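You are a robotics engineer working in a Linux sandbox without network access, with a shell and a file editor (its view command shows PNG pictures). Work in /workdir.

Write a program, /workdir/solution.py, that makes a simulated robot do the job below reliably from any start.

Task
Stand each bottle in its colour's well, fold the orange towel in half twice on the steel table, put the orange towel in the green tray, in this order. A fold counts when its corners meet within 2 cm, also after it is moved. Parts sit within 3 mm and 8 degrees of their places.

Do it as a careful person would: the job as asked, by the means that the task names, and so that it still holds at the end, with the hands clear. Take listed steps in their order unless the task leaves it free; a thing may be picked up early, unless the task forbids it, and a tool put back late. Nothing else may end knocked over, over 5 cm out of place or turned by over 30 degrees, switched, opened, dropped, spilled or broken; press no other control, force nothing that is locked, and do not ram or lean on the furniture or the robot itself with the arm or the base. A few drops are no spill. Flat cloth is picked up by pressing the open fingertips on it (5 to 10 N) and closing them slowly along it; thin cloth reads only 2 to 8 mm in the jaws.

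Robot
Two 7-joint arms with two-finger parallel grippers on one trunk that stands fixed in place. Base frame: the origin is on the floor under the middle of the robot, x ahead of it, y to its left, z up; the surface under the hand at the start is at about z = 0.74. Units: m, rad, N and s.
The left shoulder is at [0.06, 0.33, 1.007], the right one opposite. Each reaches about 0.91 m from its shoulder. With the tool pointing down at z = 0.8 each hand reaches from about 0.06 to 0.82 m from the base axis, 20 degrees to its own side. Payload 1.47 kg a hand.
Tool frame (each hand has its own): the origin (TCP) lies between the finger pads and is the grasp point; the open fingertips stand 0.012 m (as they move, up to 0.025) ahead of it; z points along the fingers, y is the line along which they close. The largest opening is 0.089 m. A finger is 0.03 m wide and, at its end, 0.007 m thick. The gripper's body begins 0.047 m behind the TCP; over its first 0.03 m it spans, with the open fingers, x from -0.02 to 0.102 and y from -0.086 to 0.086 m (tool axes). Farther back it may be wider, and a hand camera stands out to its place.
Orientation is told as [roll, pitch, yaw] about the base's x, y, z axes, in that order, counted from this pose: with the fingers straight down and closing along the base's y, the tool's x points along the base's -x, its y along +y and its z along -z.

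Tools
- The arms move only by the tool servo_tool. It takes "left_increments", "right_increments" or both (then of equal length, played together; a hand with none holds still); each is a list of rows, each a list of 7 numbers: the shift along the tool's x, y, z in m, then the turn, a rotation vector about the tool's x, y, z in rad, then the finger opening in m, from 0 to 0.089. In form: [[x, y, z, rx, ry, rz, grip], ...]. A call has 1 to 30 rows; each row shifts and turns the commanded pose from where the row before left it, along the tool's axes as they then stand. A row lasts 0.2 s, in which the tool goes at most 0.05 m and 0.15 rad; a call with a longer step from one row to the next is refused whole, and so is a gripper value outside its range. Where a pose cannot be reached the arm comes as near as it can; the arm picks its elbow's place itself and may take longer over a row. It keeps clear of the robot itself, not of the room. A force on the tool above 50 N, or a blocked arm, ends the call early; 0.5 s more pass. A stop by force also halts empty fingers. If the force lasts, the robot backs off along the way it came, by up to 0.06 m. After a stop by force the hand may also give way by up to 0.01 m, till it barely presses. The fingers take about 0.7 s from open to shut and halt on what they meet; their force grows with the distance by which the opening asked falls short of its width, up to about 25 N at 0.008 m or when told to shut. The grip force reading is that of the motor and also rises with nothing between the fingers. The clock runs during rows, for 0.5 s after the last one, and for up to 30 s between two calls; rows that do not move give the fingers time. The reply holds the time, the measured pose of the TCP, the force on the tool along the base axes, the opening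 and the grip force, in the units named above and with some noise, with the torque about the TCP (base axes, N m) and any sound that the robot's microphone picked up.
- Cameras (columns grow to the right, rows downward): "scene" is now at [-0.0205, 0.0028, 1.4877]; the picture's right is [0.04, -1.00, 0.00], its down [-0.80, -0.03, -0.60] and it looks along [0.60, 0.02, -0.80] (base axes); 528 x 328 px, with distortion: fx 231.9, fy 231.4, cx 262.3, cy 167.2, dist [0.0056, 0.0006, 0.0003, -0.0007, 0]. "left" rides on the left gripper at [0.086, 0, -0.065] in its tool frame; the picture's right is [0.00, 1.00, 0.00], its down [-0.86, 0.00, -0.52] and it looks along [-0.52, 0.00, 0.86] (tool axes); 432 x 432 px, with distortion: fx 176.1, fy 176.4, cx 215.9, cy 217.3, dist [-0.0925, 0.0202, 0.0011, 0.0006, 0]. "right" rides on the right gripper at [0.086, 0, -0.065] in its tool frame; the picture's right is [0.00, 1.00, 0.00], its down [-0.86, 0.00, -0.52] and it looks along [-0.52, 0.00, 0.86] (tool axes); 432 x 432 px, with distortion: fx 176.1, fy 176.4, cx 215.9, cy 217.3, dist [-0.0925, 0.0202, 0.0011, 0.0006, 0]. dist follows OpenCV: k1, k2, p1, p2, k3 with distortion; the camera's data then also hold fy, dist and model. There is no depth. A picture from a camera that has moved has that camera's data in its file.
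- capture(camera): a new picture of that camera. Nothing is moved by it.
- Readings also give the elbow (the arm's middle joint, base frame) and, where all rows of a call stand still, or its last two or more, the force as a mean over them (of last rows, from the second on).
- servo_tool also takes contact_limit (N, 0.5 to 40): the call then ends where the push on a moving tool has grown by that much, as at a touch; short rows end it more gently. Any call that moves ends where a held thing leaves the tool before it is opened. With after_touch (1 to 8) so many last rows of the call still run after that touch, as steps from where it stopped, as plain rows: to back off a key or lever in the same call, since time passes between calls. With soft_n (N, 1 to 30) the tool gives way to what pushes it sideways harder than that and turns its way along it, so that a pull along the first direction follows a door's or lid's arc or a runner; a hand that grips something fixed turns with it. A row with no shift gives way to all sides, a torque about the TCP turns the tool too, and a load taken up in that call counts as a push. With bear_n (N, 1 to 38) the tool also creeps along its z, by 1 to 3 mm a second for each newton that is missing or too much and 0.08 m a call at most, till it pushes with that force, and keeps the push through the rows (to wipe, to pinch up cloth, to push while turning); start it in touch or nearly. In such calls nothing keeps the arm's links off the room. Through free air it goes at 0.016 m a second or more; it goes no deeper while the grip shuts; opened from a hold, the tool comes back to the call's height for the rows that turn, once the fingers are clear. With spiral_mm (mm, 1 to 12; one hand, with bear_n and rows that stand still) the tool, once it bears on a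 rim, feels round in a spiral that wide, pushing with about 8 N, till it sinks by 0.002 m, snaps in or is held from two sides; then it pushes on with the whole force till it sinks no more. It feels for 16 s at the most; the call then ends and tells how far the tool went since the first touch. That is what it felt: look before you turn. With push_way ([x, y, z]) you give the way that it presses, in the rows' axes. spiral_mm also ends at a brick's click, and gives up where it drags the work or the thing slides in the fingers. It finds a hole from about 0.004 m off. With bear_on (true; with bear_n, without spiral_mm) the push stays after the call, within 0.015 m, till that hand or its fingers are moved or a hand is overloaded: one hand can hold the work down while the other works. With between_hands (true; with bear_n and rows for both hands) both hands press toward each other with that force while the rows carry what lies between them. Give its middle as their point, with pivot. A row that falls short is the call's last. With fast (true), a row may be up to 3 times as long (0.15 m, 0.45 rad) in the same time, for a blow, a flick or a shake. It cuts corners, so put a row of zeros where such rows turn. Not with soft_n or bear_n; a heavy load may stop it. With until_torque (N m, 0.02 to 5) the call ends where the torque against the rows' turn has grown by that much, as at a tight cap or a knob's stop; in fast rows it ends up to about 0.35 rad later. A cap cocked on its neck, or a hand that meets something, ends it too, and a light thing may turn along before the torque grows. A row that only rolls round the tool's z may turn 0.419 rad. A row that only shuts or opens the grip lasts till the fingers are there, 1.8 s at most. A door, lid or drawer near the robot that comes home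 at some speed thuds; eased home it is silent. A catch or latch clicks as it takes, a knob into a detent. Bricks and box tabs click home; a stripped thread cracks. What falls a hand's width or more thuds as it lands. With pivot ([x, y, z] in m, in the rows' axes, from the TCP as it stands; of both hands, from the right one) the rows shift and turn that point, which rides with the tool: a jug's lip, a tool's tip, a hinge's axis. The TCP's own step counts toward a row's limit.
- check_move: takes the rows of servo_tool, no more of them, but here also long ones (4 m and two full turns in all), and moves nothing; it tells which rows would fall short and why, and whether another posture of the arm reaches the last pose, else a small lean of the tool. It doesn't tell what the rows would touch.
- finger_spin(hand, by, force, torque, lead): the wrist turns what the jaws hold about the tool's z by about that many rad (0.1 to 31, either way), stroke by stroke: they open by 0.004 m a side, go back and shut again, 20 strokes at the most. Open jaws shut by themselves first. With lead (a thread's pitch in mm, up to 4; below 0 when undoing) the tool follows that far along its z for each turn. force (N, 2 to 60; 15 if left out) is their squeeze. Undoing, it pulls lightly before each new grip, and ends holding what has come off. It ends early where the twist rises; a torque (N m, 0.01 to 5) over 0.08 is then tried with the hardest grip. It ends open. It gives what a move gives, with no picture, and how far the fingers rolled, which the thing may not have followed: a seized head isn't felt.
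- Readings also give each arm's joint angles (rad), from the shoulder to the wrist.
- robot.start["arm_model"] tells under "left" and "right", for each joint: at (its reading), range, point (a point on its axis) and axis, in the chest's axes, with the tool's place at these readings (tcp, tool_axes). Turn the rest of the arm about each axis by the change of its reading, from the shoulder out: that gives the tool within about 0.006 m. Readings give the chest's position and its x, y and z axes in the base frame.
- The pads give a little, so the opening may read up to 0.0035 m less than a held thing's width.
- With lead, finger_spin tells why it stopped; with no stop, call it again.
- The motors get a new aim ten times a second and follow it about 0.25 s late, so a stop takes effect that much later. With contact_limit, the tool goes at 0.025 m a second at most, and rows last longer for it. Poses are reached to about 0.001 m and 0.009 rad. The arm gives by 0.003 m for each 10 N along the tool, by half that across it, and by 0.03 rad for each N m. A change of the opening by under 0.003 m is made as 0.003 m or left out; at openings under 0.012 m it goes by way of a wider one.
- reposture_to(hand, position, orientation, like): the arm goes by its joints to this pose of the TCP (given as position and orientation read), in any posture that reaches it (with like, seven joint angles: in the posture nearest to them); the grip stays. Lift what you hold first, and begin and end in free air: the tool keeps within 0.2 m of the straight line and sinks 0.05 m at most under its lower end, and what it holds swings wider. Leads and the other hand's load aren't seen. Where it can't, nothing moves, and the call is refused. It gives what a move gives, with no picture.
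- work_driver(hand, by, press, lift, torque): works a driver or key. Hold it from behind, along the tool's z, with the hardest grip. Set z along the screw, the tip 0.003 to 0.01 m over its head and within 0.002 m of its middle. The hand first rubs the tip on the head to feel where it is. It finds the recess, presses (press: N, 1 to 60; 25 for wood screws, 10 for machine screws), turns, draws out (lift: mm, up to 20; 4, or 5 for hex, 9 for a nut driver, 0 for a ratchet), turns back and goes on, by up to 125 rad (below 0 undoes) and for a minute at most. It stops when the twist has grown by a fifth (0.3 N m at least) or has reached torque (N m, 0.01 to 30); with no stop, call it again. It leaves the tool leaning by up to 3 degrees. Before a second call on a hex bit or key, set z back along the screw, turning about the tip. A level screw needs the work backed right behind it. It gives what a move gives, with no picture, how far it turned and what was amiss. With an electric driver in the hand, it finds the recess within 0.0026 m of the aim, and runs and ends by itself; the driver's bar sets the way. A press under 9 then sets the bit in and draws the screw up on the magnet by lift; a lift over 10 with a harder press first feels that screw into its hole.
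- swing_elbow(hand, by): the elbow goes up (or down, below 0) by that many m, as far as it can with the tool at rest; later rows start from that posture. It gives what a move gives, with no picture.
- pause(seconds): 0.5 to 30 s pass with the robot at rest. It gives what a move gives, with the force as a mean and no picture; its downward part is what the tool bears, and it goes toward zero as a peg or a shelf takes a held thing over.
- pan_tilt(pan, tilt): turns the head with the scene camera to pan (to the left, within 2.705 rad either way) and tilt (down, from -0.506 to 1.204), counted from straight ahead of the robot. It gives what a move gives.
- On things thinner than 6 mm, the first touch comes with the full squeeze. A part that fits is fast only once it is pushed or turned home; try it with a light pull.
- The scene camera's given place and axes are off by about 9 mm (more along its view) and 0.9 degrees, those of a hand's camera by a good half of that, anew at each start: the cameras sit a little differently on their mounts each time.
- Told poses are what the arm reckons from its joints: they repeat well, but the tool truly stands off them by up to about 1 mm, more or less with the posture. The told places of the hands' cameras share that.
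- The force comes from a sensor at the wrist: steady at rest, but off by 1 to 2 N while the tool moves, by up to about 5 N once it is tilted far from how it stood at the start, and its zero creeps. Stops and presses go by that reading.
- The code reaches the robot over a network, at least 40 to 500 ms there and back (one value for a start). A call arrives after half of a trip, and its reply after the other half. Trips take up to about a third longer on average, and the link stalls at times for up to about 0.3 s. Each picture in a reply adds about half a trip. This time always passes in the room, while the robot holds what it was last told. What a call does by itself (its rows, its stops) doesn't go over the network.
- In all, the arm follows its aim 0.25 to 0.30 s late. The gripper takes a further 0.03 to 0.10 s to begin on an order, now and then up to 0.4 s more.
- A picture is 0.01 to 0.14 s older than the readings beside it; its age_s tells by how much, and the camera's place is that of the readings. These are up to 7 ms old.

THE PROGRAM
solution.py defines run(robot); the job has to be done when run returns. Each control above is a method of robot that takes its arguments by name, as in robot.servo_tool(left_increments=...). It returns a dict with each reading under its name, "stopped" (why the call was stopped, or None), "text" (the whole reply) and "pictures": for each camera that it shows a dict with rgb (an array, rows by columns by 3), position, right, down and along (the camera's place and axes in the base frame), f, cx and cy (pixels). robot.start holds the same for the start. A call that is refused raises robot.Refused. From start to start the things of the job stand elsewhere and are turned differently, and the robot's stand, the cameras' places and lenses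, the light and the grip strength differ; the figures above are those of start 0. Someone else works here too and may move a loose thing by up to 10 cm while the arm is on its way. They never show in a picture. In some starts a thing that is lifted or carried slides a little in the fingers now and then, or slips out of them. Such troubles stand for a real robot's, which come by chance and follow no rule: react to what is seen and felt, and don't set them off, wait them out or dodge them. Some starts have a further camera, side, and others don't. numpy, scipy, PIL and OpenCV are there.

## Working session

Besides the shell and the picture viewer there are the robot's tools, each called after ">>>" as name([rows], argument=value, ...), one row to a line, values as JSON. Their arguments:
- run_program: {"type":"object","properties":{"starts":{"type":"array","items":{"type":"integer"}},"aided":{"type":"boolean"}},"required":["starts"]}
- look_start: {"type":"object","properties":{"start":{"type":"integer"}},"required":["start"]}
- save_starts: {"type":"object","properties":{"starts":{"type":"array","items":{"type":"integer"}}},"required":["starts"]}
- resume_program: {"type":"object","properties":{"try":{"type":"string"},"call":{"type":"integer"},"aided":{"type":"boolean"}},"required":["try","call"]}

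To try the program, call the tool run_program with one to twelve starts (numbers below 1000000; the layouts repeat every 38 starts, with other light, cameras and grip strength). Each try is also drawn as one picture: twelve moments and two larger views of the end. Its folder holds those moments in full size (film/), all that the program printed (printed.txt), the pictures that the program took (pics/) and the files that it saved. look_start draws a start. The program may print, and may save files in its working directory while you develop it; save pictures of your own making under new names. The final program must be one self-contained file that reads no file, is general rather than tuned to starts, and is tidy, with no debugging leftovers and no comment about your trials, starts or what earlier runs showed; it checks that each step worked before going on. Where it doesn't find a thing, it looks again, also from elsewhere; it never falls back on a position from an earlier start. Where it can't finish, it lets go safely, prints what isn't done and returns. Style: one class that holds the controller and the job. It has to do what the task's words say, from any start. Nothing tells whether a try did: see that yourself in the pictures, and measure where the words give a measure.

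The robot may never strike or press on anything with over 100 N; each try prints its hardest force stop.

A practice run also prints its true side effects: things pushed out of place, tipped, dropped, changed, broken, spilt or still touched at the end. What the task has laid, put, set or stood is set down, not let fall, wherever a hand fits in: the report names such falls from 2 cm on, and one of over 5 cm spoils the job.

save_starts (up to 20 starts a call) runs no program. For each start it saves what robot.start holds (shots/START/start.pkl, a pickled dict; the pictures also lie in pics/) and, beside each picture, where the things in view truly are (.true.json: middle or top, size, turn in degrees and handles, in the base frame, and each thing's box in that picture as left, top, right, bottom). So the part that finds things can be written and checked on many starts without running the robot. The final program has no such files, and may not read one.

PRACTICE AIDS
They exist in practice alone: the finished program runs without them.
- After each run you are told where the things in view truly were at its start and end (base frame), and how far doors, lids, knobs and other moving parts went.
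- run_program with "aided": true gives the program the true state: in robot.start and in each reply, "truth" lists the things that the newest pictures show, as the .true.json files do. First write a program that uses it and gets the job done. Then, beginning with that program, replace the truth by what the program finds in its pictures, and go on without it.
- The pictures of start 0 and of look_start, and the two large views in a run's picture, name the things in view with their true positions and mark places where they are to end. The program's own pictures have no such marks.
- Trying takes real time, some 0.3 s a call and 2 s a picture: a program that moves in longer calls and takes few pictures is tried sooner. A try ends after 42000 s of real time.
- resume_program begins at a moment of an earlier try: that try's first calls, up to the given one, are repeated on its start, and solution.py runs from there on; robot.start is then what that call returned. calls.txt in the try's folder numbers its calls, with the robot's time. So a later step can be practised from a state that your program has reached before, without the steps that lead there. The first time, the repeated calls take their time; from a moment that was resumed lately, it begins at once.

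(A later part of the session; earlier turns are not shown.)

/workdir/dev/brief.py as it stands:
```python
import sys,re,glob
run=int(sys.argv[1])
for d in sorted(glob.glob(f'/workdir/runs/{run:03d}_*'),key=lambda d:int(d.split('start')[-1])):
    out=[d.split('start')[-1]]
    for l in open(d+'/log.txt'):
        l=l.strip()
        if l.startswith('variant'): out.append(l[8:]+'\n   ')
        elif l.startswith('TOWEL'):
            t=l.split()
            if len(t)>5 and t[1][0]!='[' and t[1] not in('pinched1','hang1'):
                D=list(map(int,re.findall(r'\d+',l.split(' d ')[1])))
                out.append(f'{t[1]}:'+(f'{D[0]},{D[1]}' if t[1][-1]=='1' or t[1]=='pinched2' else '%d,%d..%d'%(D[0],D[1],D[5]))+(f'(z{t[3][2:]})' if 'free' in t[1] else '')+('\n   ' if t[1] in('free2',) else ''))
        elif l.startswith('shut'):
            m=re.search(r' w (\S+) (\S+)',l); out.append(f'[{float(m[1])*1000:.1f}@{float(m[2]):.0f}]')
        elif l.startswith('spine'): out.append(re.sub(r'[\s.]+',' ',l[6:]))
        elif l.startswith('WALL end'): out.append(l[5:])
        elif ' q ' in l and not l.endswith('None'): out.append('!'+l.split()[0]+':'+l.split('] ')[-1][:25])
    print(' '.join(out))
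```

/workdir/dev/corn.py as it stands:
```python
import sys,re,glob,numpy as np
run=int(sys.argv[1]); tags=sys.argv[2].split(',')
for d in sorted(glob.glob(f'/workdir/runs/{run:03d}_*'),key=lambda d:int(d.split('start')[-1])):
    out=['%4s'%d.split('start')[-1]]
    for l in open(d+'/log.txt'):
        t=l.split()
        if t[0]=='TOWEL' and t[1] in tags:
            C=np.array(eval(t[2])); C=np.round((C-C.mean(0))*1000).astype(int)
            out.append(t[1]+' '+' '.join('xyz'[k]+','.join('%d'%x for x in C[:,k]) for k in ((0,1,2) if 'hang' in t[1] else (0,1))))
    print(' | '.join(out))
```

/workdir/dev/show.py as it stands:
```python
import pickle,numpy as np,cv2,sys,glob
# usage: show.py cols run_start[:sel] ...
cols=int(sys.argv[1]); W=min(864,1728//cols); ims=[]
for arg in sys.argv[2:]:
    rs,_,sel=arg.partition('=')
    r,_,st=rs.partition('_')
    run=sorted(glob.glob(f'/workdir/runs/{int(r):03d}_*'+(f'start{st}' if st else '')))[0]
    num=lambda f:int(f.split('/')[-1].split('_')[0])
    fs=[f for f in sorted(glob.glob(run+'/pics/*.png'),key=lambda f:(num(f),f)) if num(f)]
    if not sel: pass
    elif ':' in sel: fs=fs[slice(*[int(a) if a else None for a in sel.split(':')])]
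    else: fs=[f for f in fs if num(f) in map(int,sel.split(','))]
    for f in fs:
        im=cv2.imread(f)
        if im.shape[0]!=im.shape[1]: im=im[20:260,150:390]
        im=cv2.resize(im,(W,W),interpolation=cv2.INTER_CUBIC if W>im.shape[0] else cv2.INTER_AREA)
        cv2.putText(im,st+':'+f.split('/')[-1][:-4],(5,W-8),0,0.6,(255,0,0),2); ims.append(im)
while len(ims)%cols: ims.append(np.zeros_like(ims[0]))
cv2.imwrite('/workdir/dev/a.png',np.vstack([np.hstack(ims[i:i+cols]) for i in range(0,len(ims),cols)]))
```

>>> run_program(starts=[494,498,500,503,504,507,510,513,515,520,523,527], aided=true)

```text
start 494: the program ran to its end; ended at 134 s after 68 calls; force stops 0; side effects: none; picture: runs/014_start494/film.png
truly, at the start (base frame, m): red care bottle middle [0.562, 0.314, 0.784], turned 152.0 degrees; yellow care bottle middle [0.36, 0.324, 0.779], turned -174.0 degrees; blue care bottle middle [0.494, 0.585, 0.774], turned 47.0 degrees; green care bottle middle [0.548, 0.466, 0.787], turned -67.0 degrees; white care bottle middle [0.452, 0.463, 0.777], turned -168.0 degrees; purple care bottle middle [0.593, 0.402, 0.782], turned -5.0 degrees; pink care bottle middle [0.647, 0.359, 0.772], turned -6.0 degrees; orange towel middle [0.467, 0.053, 0.741], its own corners [[0.318, -0.161, 0.741], [0.599, -0.164, 0.741], [0.609, 0.258, 0.741], [0.329, 0.261, 0.741]], 100% lying open; steel table top [0.69, 0.05, 0.74], turned -90.0 degrees; tray top [0.585, -0.375, 0.744], turned -84.0 degrees
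truly, at the end (base frame, m): red care bottle middle [0.562, 0.314, 0.784], turned 152.0 degrees; yellow care bottle middle [0.36, 0.324, 0.779], turned -174.0 degrees; blue care bottle middle [0.494, 0.585, 0.774], turned 47.0 degrees; green care bottle middle [0.548, 0.466, 0.787], turned -67.0 degrees; white care bottle middle [0.452, 0.463, 0.777], turned -168.0 degrees; purple care bottle middle [0.593, 0.402, 0.782], turned -5.0 degrees; pink care bottle middle [0.647, 0.359, 0.772], turned -6.0 degrees; orange towel middle [0.588, -0.372, 0.749], its own corners [[0.476, -0.316, 0.746], [0.484, -0.314, 0.745], [0.48, -0.315, 0.749], [0.482, -0.332, 0.748]], 28% lying open; steel table top [0.69, 0.05, 0.74], turned -90.0 degrees; tray top [0.585, -0.375, 0.744], turned -84.0 degrees; green tray middle [0.585, -0.375, 0.755], turned -84.0 degrees

start 498: the program ran to its end; ended at 138 s after 68 calls; force stops 0; side effects: none; picture: runs/014_start498/film.png
truly, at the start (base frame, m): red care bottle middle [0.672, 0.308, 0.784], turned 9.0 degrees; yellow care bottle middle [0.452, 0.258, 0.779], turned -79.0 degrees; blue care bottle middle [0.461, 0.418, 0.774], turned -7.0 degrees; green care bottle middle [0.399, 0.262, 0.787], turned -108.0 degrees; white care bottle middle [0.67, 0.394, 0.777], turned 150.0 degrees; purple care bottle middle [0.554, 0.255, 0.782], turned 164.0 degrees; pink care bottle middle [0.562, 0.424, 0.772], turned 146.0 degrees; orange towel middle [0.552, 0.018, 0.741], its own corners [[0.408, -0.199, 0.741], [0.688, -0.196, 0.741], [0.689, 0.226, 0.741], [0.409, 0.223, 0.741]], 100% lying open; steel table top [0.74, 0.0, 0.74], turned -90.0 degrees; tray top [0.613, -0.395, 0.744], turned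 -94.0 degrees
truly, at the end (base frame, m): red care bottle middle [0.672, 0.308, 0.784], turned 9.0 degrees; yellow care bottle middle [0.452, 0.258, 0.779], turned -79.0 degrees; blue care bottle middle [0.461, 0.418, 0.774], turned -7.0 degrees; green care bottle middle [0.399, 0.262, 0.787], turned -108.0 degrees; white care bottle middle [0.67, 0.394, 0.777], turned 150.0 degrees; purple care bottle middle [0.554, 0.255, 0.782], turned 164.0 degrees; pink care bottle middle [0.562, 0.424, 0.772], turned 146.0 degrees; orange towel middle [0.612, -0.405, 0.748], its own corners [[0.515, -0.319, 0.747], [0.524, -0.318, 0.745], [0.512, -0.343, 0.75], [0.516, -0.345, 0.748]], 29% lying open; steel table top [0.74, 0.0, 0.74], turned -90.0 degrees; tray top [0.613, -0.395, 0.744], turned -94.0 degrees; green tray middle [0.613, -0.395, 0.755], turned -94.0 degrees

start 500: the program ran to its end; ended at 131 s after 68 calls; force stops 0; side effects: none; picture: runs/014_start500/film.png
truly, at the start (base frame, m): red care bottle middle [0.736, 0.215, 0.784], turned 164.0 degrees; yellow care bottle middle [0.667, 0.52, 0.779], turned 61.0 degrees; blue care bottle middle [0.485, 0.249, 0.774], turned -16.0 degrees; green care bottle middle [0.642, 0.351, 0.787], turned -125.0 degrees; white care bottle middle [0.507, 0.508, 0.777], turned -140.0 degrees; purple care bottle middle [0.595, 0.222, 0.782], turned 112.0 degrees; pink care bottle middle [0.653, 0.436, 0.772], turned -61.0 degrees; orange towel middle [0.574, -0.036, 0.741], its own corners [[0.435, -0.257, 0.741], [0.715, -0.247, 0.741], [0.706, 0.175, 0.741], [0.426, 0.166, 0.741]], 100% lying open; steel table top [0.79, -0.05, 0.74], turned -90.0 degrees; tray top [0.715, -0.421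, 0.744], turned -92.0 degrees
truly, at the end (base frame, m): red care bottle middle [0.736, 0.215, 0.784], turned 164.0 degrees; blue care bottle middle [0.485, 0.249, 0.774], turned -16.0 degrees; green care bottle middle [0.642, 0.351, 0.787], turned -125.0 degrees; white care bottle middle [0.507, 0.508, 0.777], turned -140.0 degrees; purple care bottle middle [0.595, 0.222, 0.782], turned 112.0 degrees; pink care bottle middle [0.653, 0.436, 0.772], turned -61.0 degrees; orange towel middle [0.737, -0.42, 0.748], its own corners [[0.636, -0.349, 0.747], [0.642, -0.35, 0.745], [0.641, -0.344, 0.748], [0.642, -0.355, 0.748]], 28% lying open; steel table top [0.79, -0.05, 0.74], turned -90.0 degrees; tray top [0.715, -0.421, 0.744], turned -92.0 degrees; green tray middle [0.715, -0.421, 0.755], turned -92.0 degrees

start 503: the program ran to its end; ended at 147 s after 68 calls; force stops 0; side effects: none; picture: runs/014_start503/film.png
truly, at the start (base frame, m): red care bottle middle [0.638, 0.367, 0.784], turned 9.0 degrees; yellow care bottle middle [0.438, 0.195, 0.779], turned -170.0 degrees; blue care bottle middle [0.705, 0.255, 0.774], turned -82.0 degrees; green care bottle middle [0.6, 0.315, 0.787], turned -98.0 degrees; white care bottle middle [0.512, 0.219, 0.777], turned -95.0 degrees; purple care bottle middle [0.539, 0.533, 0.782], turned 108.0 degrees; pink care bottle middle [0.444, 0.269, 0.772], turned -140.0 degrees; orange towel middle [0.538, -0.044, 0.741], its own corners [[0.39, -0.259, 0.741], [0.67, -0.261, 0.741], [0.679, 0.162, 0.741], [0.399, 0.164, 0.741]], 100% lying open; steel table top [0.74, -0.05, 0.74], turned -90.0 degrees; tray top [0.645, -0.456, 0.744], turned -94.0 degrees
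truly, at the end (base frame, m): red care bottle middle [0.638, 0.367, 0.784], turned 9.0 degrees; yellow care bottle middle [0.438, 0.195, 0.779], turned -170.0 degrees; blue care bottle middle [0.705, 0.255, 0.774], turned -82.0 degrees; green care bottle middle [0.6, 0.315, 0.787], turned -98.0 degrees; white care bottle middle [0.512, 0.219, 0.777], turned -95.0 degrees; purple care bottle middle [0.539, 0.533, 0.782], turned 108.0 degrees; pink care bottle middle [0.444, 0.269, 0.772], turned -140.0 degrees; orange towel middle [0.65, -0.459, 0.749], its own corners [[0.55, -0.375, 0.745], [0.571, -0.379, 0.745], [0.549, -0.398, 0.748], [0.555, -0.397, 0.747]], 28% lying open; steel table top [0.74, -0.05, 0.74], turned -90.0 degrees; tray top [0.645, -0.456, 0.744], turned -94.0 degrees; green tray middle [0.645, -0.456, 0.755], turned -94.0 degrees

start 504: the program ran to its end; ended at 128 s after 68 calls; force stops 0; side effects: none; picture: runs/014_start504/film.png
truly, at the start (base frame, m): red care bottle middle [0.698, 0.393, 0.784], turned -123.0 degrees; yellow care bottle middle [0.548, 0.597, 0.779], turned 78.0 degrees; blue care bottle middle [0.384, 0.298, 0.774], turned -172.0 degrees; green care bottle middle [0.471, 0.364, 0.787], turned -113.0 degrees; white care bottle middle [0.513, 0.313, 0.777], turned -165.0 degrees; purple care bottle middle [0.515, 0.411, 0.782], turned 4.0 degrees; pink care bottle middle [0.572, 0.288, 0.772], turned -161.0 degrees; orange towel middle [0.472, 0.045, 0.741], its own corners [[0.329, -0.173, 0.741], [0.609, -0.169, 0.741], [0.609, 0.253, 0.741], [0.329, 0.25, 0.741]], 100% lying open; steel table top [0.69, 0.05, 0.74], turned -90.0 degrees; tray top [0.63, -0.347, 0.744], turned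 -115.0 degrees; green tray middle [0.63, -0.347, 0.755], turned -115.0 degrees
truly, at the end (base frame, m): red care bottle middle [0.698, 0.393, 0.784], turned -123.0 degrees; yellow care bottle middle [0.548, 0.597, 0.779], turned 78.0 degrees; blue care bottle middle [0.384, 0.298, 0.774], turned -172.0 degrees; green care bottle middle [0.471, 0.364, 0.787], turned -113.0 degrees; white care bottle middle [0.513, 0.313, 0.777], turned -165.0 degrees; purple care bottle middle [0.515, 0.411, 0.782], turned 4.0 degrees; pink care bottle middle [0.572, 0.288, 0.772], turned -161.0 degrees; orange towel middle [0.632, -0.363, 0.748], its own corners [[0.547, -0.281, 0.747], [0.561, -0.29, 0.745], [0.573, -0.245, 0.745], [0.561, -0.262, 0.745]], 31% lying open; steel table top [0.69, 0.05, 0.74], turned -90.0 degrees; tray top [0.63, -0.347, 0.744], turned -115.0 degrees; green tray middle [0.63, -0.347, 0.755], turned -115.0 degrees

start 507: the program ran to its end; ended at 128 s after 68 calls; force stops 0; side effects: none; picture: runs/014_start507/film.png
truly, at the start (base frame, m): red care bottle middle [0.434, 0.162, 0.784], turned 64.0 degrees; yellow care bottle middle [0.461, 0.454, 0.779], turned -171.0 degrees; blue care bottle middle [0.372, 0.216, 0.774], turned -18.0 degrees; green care bottle middle [0.445, 0.222, 0.787], turned -111.0 degrees; white care bottle middle [0.607, 0.223, 0.777], turned -98.0 degrees; purple care bottle middle [0.585, 0.346, 0.782], turned -28.0 degrees; pink care bottle middle [0.546, 0.15, 0.772], turned 120.0 degrees; orange towel middle [0.481, -0.107, 0.741], its own corners [[0.339, -0.326, 0.741], [0.619, -0.32, 0.741], [0.616, 0.102, 0.741], [0.336, 0.097, 0.741]], 100% lying open; steel table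 top [0.69, -0.1, 0.74], turned -90.0 degrees; tray top [0.585, -0.433, 0.744], turned -89.0 degrees; green tray middle [0.585, -0.433, 0.755], turned -89.0 degrees
truly, at the end (base frame, m): red care bottle middle [0.434, 0.162, 0.784], turned 64.0 degrees; yellow care bottle middle [0.461, 0.454, 0.779], turned -171.0 degrees; blue care bottle middle [0.372, 0.216, 0.774], turned -18.0 degrees; green care bottle middle [0.445, 0.222, 0.787], turned -111.0 degrees; white care bottle middle [0.607, 0.223, 0.777], turned -98.0 degrees; purple care bottle middle [0.585, 0.346, 0.782], turned -28.0 degrees; pink care bottle middle [0.546, 0.15, 0.772], turned 120.0 degrees; orange towel middle [0.585, -0.442, 0.748], its own corners [[0.48, -0.373, 0.747], [0.489, -0.369, 0.745], [0.481, -0.381, 0.748], [0.483, -0.393, 0.748]], 27% lying open; steel table top [0.69, -0.1, 0.74], turned -90.0 degrees; tray top [0.585, -0.433, 0.744], turned -89.0 degrees; green tray middle [0.585, -0.433, 0.755], turned -89.0 degrees

start 510: the program ran to its end; ended at 139 s after 68 calls; force stops 0; side effects: none; picture: runs/014_start510/film.png
truly, at the start (base frame, m): red care bottle middle [0.646, 0.315, 0.784], turned 59.0 degrees; yellow care bottle middle [0.584, 0.392, 0.779], turned -37.0 degrees; blue care bottle middle [0.466, 0.319, 0.774], turned -79.0 degrees; green care bottle middle [0.535, 0.312, 0.787], turned -87.0 degrees; white care bottle middle [0.585, 0.46, 0.777], turned -69.0 degrees; purple care bottle middle [0.629, 0.209, 0.782], turned 63.0 degrees; pink care bottle middle [0.515, 0.399, 0.772], turned 118.0 degrees; orange towel middle [0.598, -0.057, 0.741], its own corners [[0.443, -0.267, 0.741], [0.723, -0.278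, 0.741], [0.745, 0.144, 0.741], [0.466, 0.155, 0.741]], 100% lying open; steel table top [0.79, -0.05, 0.74], turned -90.0 degrees; tray top [0.62, -0.439, 0.744], turned -87.0 degrees
truly, at the end (base frame, m): red care bottle middle [0.646, 0.315, 0.784], turned 59.0 degrees; yellow care bottle middle [0.584, 0.392, 0.779], turned -37.0 degrees; blue care bottle middle [0.466, 0.319, 0.774], turned -79.0 degrees; green care bottle middle [0.535, 0.312, 0.787], turned -87.0 degrees; purple care bottle middle [0.629, 0.209, 0.782], turned 63.0 degrees; pink care bottle middle [0.515, 0.399, 0.772], turned 118.0 degrees; orange towel middle [0.628, -0.446, 0.749], its own corners [[0.514, -0.393, 0.746], [0.527, -0.39, 0.745], [0.531, -0.367, 0.746], [0.525, -0.397, 0.748]], 29% lying open; steel table top [0.79, -0.05, 0.74], turned -90.0 degrees; tray top [0.62, -0.439, 0.744], turned -87.0 degrees; green tray middle [0.62, -0.439, 0.755], turned -87.0 degrees

start 513: the program ran to its end; ended at 126 s after 68 calls; force stops 0; side effects: none; picture: runs/014_start513/film.png
truly, at the start (base frame, m): red care bottle middle [0.452, 0.184, 0.784], turned 35.0 degrees; yellow care bottle middle [0.662, 0.237, 0.779], turned 177.0 degrees; blue care bottle middle [0.366, 0.293, 0.774], turned -45.0 degrees; green care bottle middle [0.602, 0.141, 0.787], turned -89.0 degrees; white care bottle middle [0.475, 0.395, 0.777], turned 132.0 degrees; purple care bottle middle [0.574, 0.297, 0.782], turned -95.0 degrees; pink care bottle middle [0.575, 0.187, 0.772], turned -22.0 degrees; orange towel middle [0.475, -0.105, 0.741], its own corners [[0.321, -0.315, 0.741], [0.601, -0.326, 0.741], [0.622, 0.096, 0.741], [0.342, 0.107, 0.741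]], 100% lying open; steel table top [0.69, -0.1, 0.74], turned -90.0 degrees; tray top [0.563, -0.478, 0.744], turned -78.0 degrees; green tray middle [0.563, -0.478, 0.755], turned -78.0 degrees
truly, at the end (base frame, m): red care bottle middle [0.452, 0.184, 0.784], turned 35.0 degrees; yellow care bottle middle [0.662, 0.237, 0.779], turned 177.0 degrees; blue care bottle middle [0.366, 0.293, 0.774], turned -45.0 degrees; green care bottle middle [0.602, 0.141, 0.787], turned -89.0 degrees; white care bottle middle [0.475, 0.395, 0.777], turned 132.0 degrees; purple care bottle middle [0.574, 0.297, 0.782], turned -95.0 degrees; pink care bottle middle [0.575, 0.187, 0.772], turned -22.0 degrees; orange towel middle [0.571, -0.477, 0.746], its own corners [[0.459, -0.424, 0.743], [0.471, -0.422, 0.741], [0.464, -0.423, 0.744], [0.465, -0.437, 0.744]], 25% lying open; steel table top [0.69, -0.1, 0.74], turned -90.0 degrees; tray top [0.793, -0.431, 0.744], turned -77.0 degrees; green tray middle [0.793, -0.431, 0.755], turned -77.0 degrees

start 515: the program ran to its end; ended at 131 s after 68 calls; force stops 0; side effects: none; picture: runs/014_start515/film.png
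truly, at the start (base frame, m): red care bottle middle [0.376, 0.3, 0.784], turned 96.0 degrees; yellow care bottle middle [0.452, 0.319, 0.779], turned -176.0 degrees; blue care bottle middle [0.684, 0.331, 0.774], turned -141.0 degrees; green care bottle middle [0.586, 0.414, 0.787], turned -68.0 degrees; white care bottle middle [0.526, 0.424, 0.777], turned 71.0 degrees; purple care bottle middle [0.513, 0.353, 0.782], turned 37.0 degrees; pink care bottle middle [0.584, 0.518, 0.772], turned -38.0 degrees; orange towel middle [0.461, 0.063, 0.741], its own corners [[0.312, -0.151, 0.741], [0.592, -0.154, 0.741], [0.603, 0.268, 0.741], [0.323, 0.271, 0.741]], 100% lying open; steel table top [0.69, 0.05, 0.74], turned -90.0 degrees; tray top [0.497, -0.309, 0.744], turned -103.0 degrees; green tray middle [0.497, -0.309, 0.755], turned -103.0 degrees
truly, at the end (base frame, m): red care bottle middle [0.376, 0.3, 0.784], turned 96.0 degrees; yellow care bottle middle [0.452, 0.319, 0.779], turned -176.0 degrees; blue care bottle middle [0.684, 0.331, 0.774], turned -141.0 degrees; green care bottle middle [0.586, 0.414, 0.787], turned -68.0 degrees; white care bottle middle [0.526, 0.424, 0.777], turned 71.0 degrees; purple care bottle middle [0.513, 0.353, 0.782], turned 37.0 degrees; orange towel middle [0.495, -0.323, 0.75], its own corners [[0.406, -0.234, 0.747], [0.417, -0.234, 0.745], [0.402, -0.25, 0.75], [0.406, -0.251, 0.748]], 27% lying open; steel table top [0.69, 0.05, 0.74], turned -90.0 degrees; tray top [0.497, -0.309, 0.744], turned -103.0 degrees; green tray middle [0.497, -0.309, 0.755], turned -103.0 degrees

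start 520: the program ran to its end; ended at 138 s after 68 calls; force stops 0; side effects: none; picture: runs/014_start520/film.png
truly, at the start (base frame, m): red care bottle middle [0.458, 0.294, 0.784], turned 163.0 degrees; yellow care bottle middle [0.585, 0.534, 0.779], turned -148.0 degrees; blue care bottle middle [0.517, 0.569, 0.774], turned 146.0 degrees; green care bottle middle [0.534, 0.361, 0.787], turned -69.0 degrees; white care bottle middle [0.729, 0.356, 0.777], turned -35.0 degrees; purple care bottle middle [0.488, 0.465, 0.782], turned 38.0 degrees; pink care bottle middle [0.608, 0.367, 0.772], turned 27.0 degrees; orange towel middle [0.532, 0.063, 0.741], its own corners [[0.385, -0.152, 0.741], [0.665, -0.154, 0.741], [0.673, 0.269, 0.741], [0.393, 0.271, 0.741]], 100% lying open; steel table top [0.74, 0.05, 0.74], turned -90.0 degrees; tray top [0.582, -0.292, 0.744], turned -94.0 degrees; green tray middle [0.582, -0.292, 0.755], turned -94.0 degrees
truly, at the end (base frame, m): red care bottle middle [0.458, 0.294, 0.784], turned 163.0 degrees; blue care bottle middle [0.517, 0.569, 0.774], turned 146.0 degrees; green care bottle middle [0.534, 0.361, 0.787], turned -69.0 degrees; white care bottle middle [0.729, 0.356, 0.777], turned -35.0 degrees; purple care bottle middle [0.488, 0.465, 0.782], turned 38.0 degrees; pink care bottle middle [0.608, 0.367, 0.772], turned 27.0 degrees; orange towel middle [0.578, -0.299, 0.748], its own corners [[0.471, -0.239, 0.747], [0.475, -0.24, 0.745], [0.494, -0.209, 0.746], [0.476, -0.247, 0.748]], 29% lying open; steel table top [0.74, 0.05, 0.74], turned -90.0 degrees; tray top [0.582, -0.292, 0.744], turned -94.0 degrees; green tray middle [0.582, -0.292, 0.755], turned -94.0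 degrees

start 523: the program ran to its end; ended at 150 s after 68 calls; force stops 0; side effects: none; picture: runs/014_start523/film.png
truly, at the start (base frame, m): red care bottle middle [0.476, 0.532, 0.784], turned 165.0 degrees; yellow care bottle middle [0.738, 0.503, 0.779], turned 30.0 degrees; blue care bottle middle [0.748, 0.315, 0.774], turned -22.0 degrees; green care bottle middle [0.584, 0.364, 0.787], turned -121.0 degrees; white care bottle middle [0.534, 0.321, 0.777], turned 80.0 degrees; purple care bottle middle [0.679, 0.477, 0.782], turned 134.0 degrees; pink care bottle middle [0.667, 0.422, 0.772], turned -9.0 degrees; orange towel middle [0.608, 0.049, 0.741], its own corners [[0.467, -0.17, 0.741], [0.747, -0.163, 0.741], [0.745, 0.257, 0.741], [0.465, 0.253, 0.741]], 100% lying open; steel table top [0.79, 0.05, 0.74], turned -90.0 degrees; tray top [0.718, -0.352, 0.744], turned -74.0 degrees
truly, at the end (base frame, m): red care bottle middle [0.476, 0.532, 0.784], turned 165.0 degrees; yellow care bottle middle [0.738, 0.503, 0.779], turned 30.0 degrees; blue care bottle middle [0.748, 0.315, 0.774], turned -22.0 degrees; green care bottle middle [0.584, 0.364, 0.787], turned -121.0 degrees; white care bottle middle [0.534, 0.321, 0.777], turned 80.0 degrees; purple care bottle middle [0.679, 0.477, 0.782], turned 134.0 degrees; pink care bottle middle [0.667, 0.422, 0.772], turned -9.0 degrees; orange towel middle [0.728, -0.351, 0.748], its own corners [[0.609, -0.309, 0.747], [0.616, -0.307, 0.745], [0.628, -0.287, 0.746], [0.617, -0.319, 0.748]], 28% lying open; steel table top [0.79, 0.05, 0.74], turned -90.0 degrees; tray top [0.718, -0.352, 0.744], turned -74.0 degrees; green tray middle [0.718, -0.352, 0.755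], turned -74.0 degrees

start 527: the program ran to its end; ended at 140 s after 68 calls; force stops 0; side effects: none; picture: runs/014_start527/film.png
truly, at the start (base frame, m): red care bottle middle [0.771, 0.224, 0.784], turned -145.0 degrees; yellow care bottle middle [0.53, 0.43, 0.779], turned -147.0 degrees; blue care bottle middle [0.525, 0.299, 0.774], turned -179.0 degrees; green care bottle middle [0.612, 0.303, 0.787], turned -122.0 degrees; white care bottle middle [0.665, 0.457, 0.777], turned 24.0 degrees; purple care bottle middle [0.612, 0.245, 0.782], turned 113.0 degrees; pink care bottle middle [0.438, 0.144, 0.773], turned 98.0 degrees; orange towel middle [0.522, -0.073, 0.741], its own corners [[0.376, -0.289, 0.741], [0.656, -0.289, 0.741], [0.662, 0.133, 0.741], [0.383, 0.133, 0.741]], 100% lying open; steel table top [0.74, -0.1, 0.74], turned -90.0 degrees; tray top [0.676, -0.49, 0.744], turned -105.0 degrees
truly, at the end (base frame, m): red care bottle middle [0.771, 0.224, 0.784], turned -145.0 degrees; yellow care bottle middle [0.53, 0.43, 0.779], turned -147.0 degrees; blue care bottle middle [0.525, 0.299, 0.774], turned -179.0 degrees; green care bottle middle [0.612, 0.303, 0.787], turned -122.0 degrees; white care bottle middle [0.665, 0.457, 0.777], turned 24.0 degrees; purple care bottle middle [0.612, 0.245, 0.782], turned 113.0 degrees; pink care bottle middle [0.439, 0.148, 0.772], turned 147.0 degrees; orange towel middle [0.684, -0.497, 0.749], its own corners [[0.592, -0.424, 0.746], [0.598, -0.436, 0.745], [0.612, -0.386, 0.745], [0.605, -0.407, 0.745]], 31% lying open; steel table top [0.74, -0.1, 0.74], turned -90.0 degrees; tray top [0.676, -0.49, 0.744], turned -105.0 degrees; green tray middle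 [0.676, -0.49, 0.755], turned -105.0 degrees
```

```bash
cd /workdir; python3 dev/brief.py 14; python3 dev/corn.py 14 free2,free3; python3 dev/show.py 6 14_494=-4: 14_498=-4: 14_504=-4: 14_510=-4: 14_513=-4: 14_520=-4:
```

```text
494 0 0 0.045 0.025 0.5
    [3.7@3] [2.8@6] free1:6,9(z758) [6.4@8] pinched2:6,9 hang2:14,15..26 free2:6,11..23(z77)
    [ 22 -79 56 ] [4.8@28] hang3:10,16..20 free3:5,6..18(z775) end 1080
498 4 0.02 0.045 0.025 0.5
    [2.3@22] [3.5@3] free1:5,6(z758) [7.0@7] pinched2:6,7 hang2:8,21..39 free2:6,6..24(z771)
    [ 13 -66 75 ] [6.2@10] hang3:6,14..33 free3:5,9..28(z775) end 1115
500 6 0.04 0.045 0.025 0.5
    [3.3@3] [3.3@3] free1:6,9(z758) [4.3@28] pinched2:7,13 hang2:8,11..50 free2:9,12..29(z767)
    [ 22 -77 60 ] [6.3@8] hang3:12,13..26 free3:6,6..11(z773) end 1100
503 9 0 0.04 0.02 0.5
    [3.2@4] [2.4@22] free1:6,10(z758) [6.8@7] pinched2:5,11 hang2:21,31..61 free2:5,7..37(z778)
    [ 18 -68 69 ] [4.0@3] hang3:12,21..27 free3:6,21..29(z777) end 1209
504 10 0.02 0.04 0.02 0.5
    [2.7@4] [2.7@5] free1:6,9(z758) [6.9@22] pinched2:6,23 hang2:8,18..36 free2:8,19..34(z779)
    [ 27 -70 73 ] [5.1@4] hang3:20,24..57 free3:17,21..47(z779) end 1043
507 13 0.04 0.04 0.02 0.5
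    [3.2@5] [2.9@7] free1:5,9(z758) [6.1@9] pinched2:5,10 hang2:11,14..23 free2:4,4..15(z771)
    [ 16 -68 77 ] [6.4@13] hang3:13,16..24 free3:8,10..25(z773) end 1078
510 16 0 0.045 0.025 0.5
    [2.3@27] [2.8@7] free1:5,9(z758) [6.4@9] pinched2:6,9 hang2:12,18..29 free2:6,8..19(z77)
    [ 9 -72 68 ] [3.7@28] hang3:12,17..59 free3:8,12..31(z774) end 1113
513 19 0.02 0.045 0.025 0.5
    [2.3@28] [2.3@28] free1:7,9(z758) [6.4@10] pinched2:6,13 hang2:20,23..64 free2:8,12..34(z774)
    [ 16 -70 75 ] [3.7@28] hang3:10,13..27 free3:5,8..16(z781) end 1047
515 21 0.04 0.045 0.025 0.5
    [2.8@10] [3.2@4] free1:6,8(z758) [4.6@28] pinched2:5,11 hang2:9,14..58 free2:11,11..28(z773)
    [ 19 -65 78 ] [5.3@7] hang3:5,16..26 free3:5,11..22(z778) end 1096
520 26 0 0.042 0.025 0.4
    [2.8@5] [2.8@7] free1:5,10(z758) [6.0@10] pinched2:6,10 hang2:10,12..36 free2:4,5..15(z765)
    [ 9 -69 69 ] [4.4@9] hang3:12,14..49 free3:5,8..42(z768) end 1197
523 29 0.02 0.042 0.025 0.4
    [3.1@5] [3.1@3] free1:6,7(z758) [5.9@4] pinched2:5,10 hang2:11,18..39 free2:10,12..32(z766)
    [ 22 -64 73 ] [5.1@19] hang3:15,25..62 free3:8,12..34(z769) end 1153
527 33 0.04 0.042 0.025 0.4
    [2.9@8] [2.9@6] free1:5,9(z766) [4.4@28] pinched2:5,11 hang2:17,21..60 free2:14,17..36(z782)
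    [ 21 -79 63 ] [4.8@6] hang3:20,23..60 free3:13,21..52(z783) end 1120
 494 | free2 x-2,3,-2,1 y9,7,-2,-14 | free3 x-5,4,-1,2 y3,5,4,-13
 498 | free2 x-2,4,-3,1 y11,9,-8,-13 | free3 x-2,7,-5,-1 y12,13,-12,-14
 500 | free2 x-6,1,2,4 y-5,-15,14,5 | free3 x-4,2,1,2 y1,-1,6,-6
 503 | free2 x-1,7,-6,-1 y12,-24,7,5 | free3 x-6,15,-7,-1 y12,8,-11,-10
 504 | free2 x-7,12,-3,-1 y-11,-13,16,8 | free3 x-13,1,12,1 y-12,-21,24,7
 507 | free2 x-1,2,-1,1 y6,3,2,-9 | free3 x-3,6,-2,0 y6,10,-2,-14
 510 | free2 x-3,5,-2,0 y7,5,1,-12 | free3 x-10,3,7,1 y-6,-3,20,-10
 513 | free2 x-2,7,-4,0 y-3,-16,16,5 | free3 x-6,6,-1,0 y3,5,4,-11
 515 | free2 x-5,1,2,3 y-4,-13,15,3 | free3 x-2,9,-6,-2 y8,8,-8,-9
 520 | free2 x-4,4,0,0 y4,4,4,-10 | free3 x-8,-4,15,-3 y-5,-6,25,-13
 523 | free2 x-9,0,5,5 y-9,-14,18,6 | free3 x-9,-2,10,-1 y-4,-2,19,-14
 527 | free2 x-10,4,4,1 y-11,-14,22,2 | free3 x-10,-4,10,3 y-11,-23,27,6
```

View /workdir/dev/a.png

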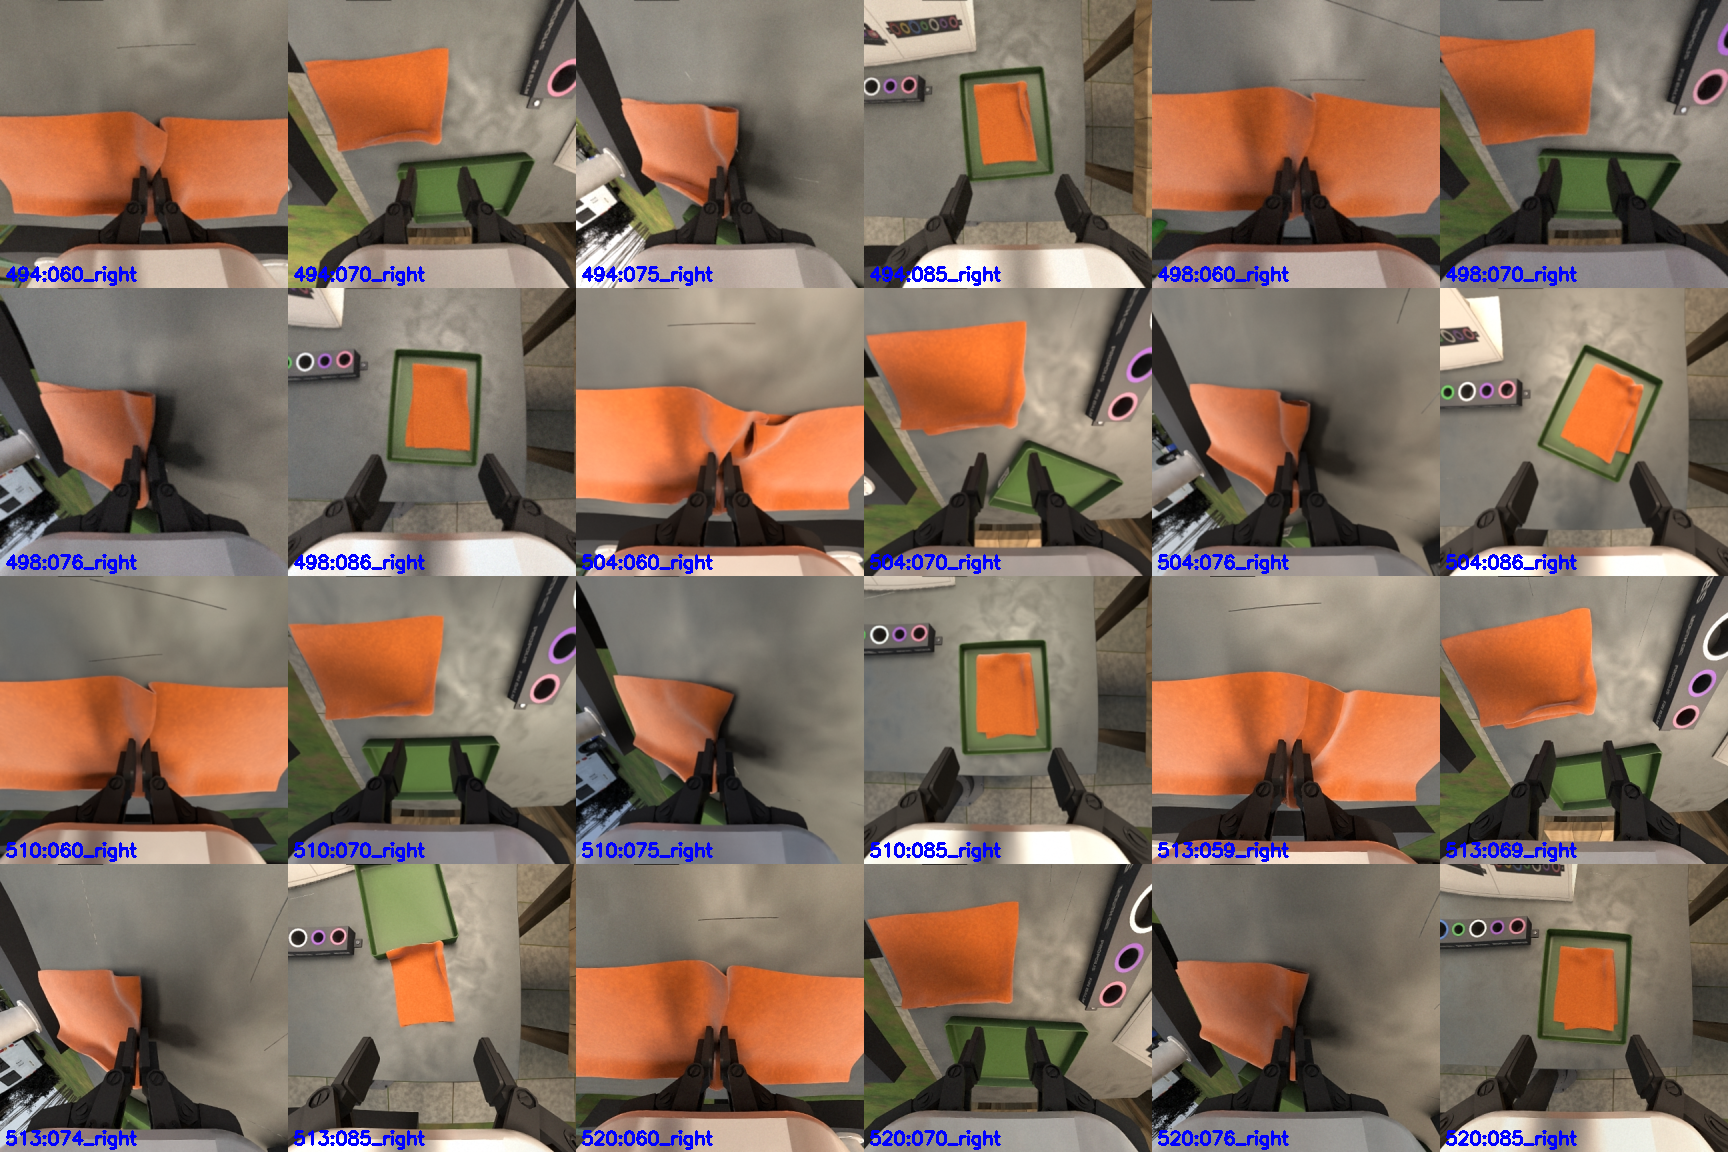

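```bash
cd /workdir; ls runs/014_start513/film; tail -12 runs/014_start513/log.txt | cut -c1-150; ls runs/005* runs/006_start23 runs/007_start23 runs/002*; for d in runs/005* runs/006*; do echo $d; grep -h TOWEL $d/printed.txt $d/log.txt 2>/dev/null | cut -c1-190 | head -12; done
```

```text
00_0s.png
01_14s.png
02_22s.png
03_36s.png
04_50s.png
05_61s.png
06_67s.png
07_83s.png
08_96s.png
09_108s.png
10_118s.png
11_126s.png
spine [ 16. -70.  75.]
above      102.2 right [0.5256, -0.1937, 0.7743] F [0.2, -0.3, 0.2] M [0.04, 0.03, 0.01] w 0.0453 0.1 q [-0.585, 1.19, 1.206, 1.552, -0.798, 1.604, -0
shut       105.5 right [0.5178, -0.1934, 0.7707] F [-0.6, 0.0, 4.3] M [0.07, 0.13, -0.01] w 0.0037 27.6 q [-0.602, 1.185, 1.206, 1.59, -0.798, 1.585, 
lift       108.4 right [0.3933, -0.2006, 0.9842] F [0.2, -0.6, -0.1] M [0.08, 0.06, -0.01] w 0.0028 27.9 q [-1.415, 0.941, 2.138, 2.316, -0.759, 1.491
move       111.6 right [0.2694, -0.5404, 0.9859] F [0.1, -0.4, -0.4] M [0.06, 0.03, -0.03] w 0.0028 28.0 q [-2.183, 1.665, 2.328, 2.395, -1.019, 2.126
TOWEL hang3 [[.274,-.473,.753],[.28,-.473,.765],[.256,-.484,.761],[.263,-.491,.758]] 0.971 0.07 d [10 13 22 23 26 27]
lay        118.1 right [0.6531, -0.4576, 0.794] F [-7.7, -1.9, 20.6] M [0.13, 0.16, 0.05] w 0.0028 28.3 q [-1.094, 1.56, 1.644, 1.538, -1.569, 1.637, 
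fingers    120.2 right [0.6534, -0.4576, 0.7933] F [-0.3, -0.2, 0.0] M [0.03, -0.04, 0.01] w 0.0276 0.0 q [-1.096, 1.553, 1.637, 1.539, -1.562, 1.63, 
move       121.2 right [0.639, -0.4621, 0.8463] F [0.1, -0.3, -0.6] M [0.02, 0.02, 0.0] w 0.0276 0.0 q [-1.117, 1.491, 1.716, 1.548, -1.489, 1.726, -1
move       124.6 right [0.466, -0.4988, 0.9506] F [0.0, -0.1, -0.1] M [0.03, 0.02, 0.0] w 0.0888 0.0 q [-2.046, 1.721, 1.995, 2.515, -1.552, 1.45, 0.4
TOWEL free3 [[.459,-.424,.743],[.471,-.422,.741],[.464,-.423,.744],[.465,-.437,.744]] 0.781 0.25 d [ 5  8 12 14 14 16]
WALL end 1047
runs/002_start1:
pics

runs/005_start11:
calls.txt
film
film.png
pics
printed.txt
shots.pkl
solution.py

runs/006_start23:
calls.txt
film
film.png
pics
printed.txt
shots.pkl
solution.py

runs/007_start23:
calls.txt
film
film.png
log.txt
pics
printed.txt
shots.pkl
solution.py
runs/005_start11
TOWEL  [[0.359, -0.213, 0.741], [0.639, -0.214, 0.741], [0.646, 0.208, 0.741], [0.366, 0.209, 0.741]] [0.506, 0.002, 0.741] 0.742 1.0
TOWEL  [[0.361, -0.186, 0.741], [0.637, -0.191, 0.741], [0.646, 0.194, 0.741], [0.366, 0.192, 0.741]] [0.507, 0.006, 0.742] 0.77 0.93
TOWEL  [[0.358, -0.178, 0.741], [0.637, -0.181, 0.741], [0.646, 0.192, 0.741], [0.366, 0.193, 0.741]] [0.505, 0.009, 0.746] 0.787 0.92
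TOWEL  [[0.363, -0.105, 0.741], [0.644, -0.088, 0.741], [0.652, 0.121, 0.741], [0.373, 0.131, 0.741]] [0.506, 0.006, 0.775] 0.87 0.56
TOWEL  [[0.441, 0.029, 0.784], [0.562, -0.025, 0.786], [0.576, -0.016, 0.766], [0.435, 0.038, 0.768]] [0.499, -0.003, 0.888] 1.01 0.13
TOWEL  [[0.4, -0.048, 0.741], [0.556, -0.059, 0.741], [0.58, -0.043, 0.741], [0.441, -0.001, 0.741]] [0.51, -0.116, 0.752] 0.782 0.36
TOWEL  [[0.4, -0.048, 0.741], [0.556, -0.059, 0.741], [0.581, -0.043, 0.741], [0.441, -0.001, 0.741]] [0.51, -0.115, 0.752] 0.782 0.37
runs/006_start23
TOWEL  [[0.346, -0.299, 0.741], [0.626, -0.311, 0.741], [0.651, 0.11, 0.741], [0.371, 0.123, 0.741]] [0.502, -0.09, 0.741] 0.742 1.0
TOWEL pinched [[0.35, -0.29, 0.74], [0.625, -0.298, 0.741], [0.639, 0.124, 0.741], [0.382, 0.108, 0.741]] [0.498, -0.08, 0.741] 0.757 1.0
TOWEL mid [[0.336, -0.272, 0.741], [0.615, -0.286, 0.741], [0.635, 0.136, 0.741], [0.384, 0.113, 0.768]] [0.491, -0.066, 0.742] 0.784 0.99
TOWEL end [[0.349, -0.184, 0.741], [0.602, -0.279, 0.741], [0.65, 0.139, 0.742], [0.623, 0.088, 0.749]] [0.55, -0.059, 0.745] 0.767 0.61
TOWEL free [[0.348, -0.184, 0.741], [0.602, -0.279, 0.741], [0.652, 0.139, 0.741], [0.63, 0.101, 0.744]] [0.55, -0.059, 0.745] 0.772 0.61
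runs/006_start36
TOWEL  [[0.375, -0.276, 0.741], [0.655, -0.275, 0.741], [0.66, 0.147, 0.741], [0.38, 0.147, 0.741]] [0.521, -0.06, 0.741] 0.742 1.0
TOWEL pinched [[0.394, -0.277, 0.741], [0.643, -0.276, 0.741], [0.646, 0.147, 0.741], [0.397, 0.146, 0.741]] [0.523, -0.061, 0.741] 0.754 0.95
TOWEL hang [[0.396, -0.279, 0.741], [0.67, -0.262, 0.741], [0.649, 0.156, 0.741], [0.375, 0.141, 0.741]] [0.525, -0.057, 0.741] 0.744 1.0
TOWEL laid [[0.396, -0.279, 0.741], [0.67, -0.262, 0.741], [0.649, 0.156, 0.741], [0.375, 0.141, 0.741]] [0.525, -0.057, 0.741] 0.744 1.0
TOWEL free [[0.396, -0.279, 0.741], [0.67, -0.262, 0.741], [0.649, 0.156, 0.741], [0.375, 0.141, 0.741]] [0.525, -0.057, 0.741] 0.744 1.0
runs/006_start37
TOWEL  [[0.354, -0.269, 0.741], [0.634, -0.275, 0.741], [0.649, 0.147, 0.741], [0.369, 0.154, 0.741]] [0.505, -0.056, 0.741] 0.742 1.0
TOWEL pinched [[0.369, -0.266, 0.741], [0.616, -0.277, 0.741], [0.635, 0.145, 0.741], [0.376, 0.143, 0.741]] [0.491, -0.057, 0.741] 0.755 0.99
TOWEL mid [[0.374, -0.269, 0.771], [0.613, -0.283, 0.741], [0.633, 0.139, 0.741], [0.357, 0.143, 0.741]] [0.489, -0.063, 0.743] 0.785 1.0
TOWEL end [[0.613, -0.272, 0.751], [0.649, -0.285, 0.741], [0.598, 0.13, 0.741], [0.387, 0.054, 0.766]] [0.538, -0.095, 0.745] 0.766 0.66
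TOWEL free [[0.646, -0.253, 0.763], [0.651, -0.284, 0.741], [0.598, 0.131, 0.741], [0.386, 0.054, 0.766]] [0.538, -0.094, 0.745] 0.766 0.66
```

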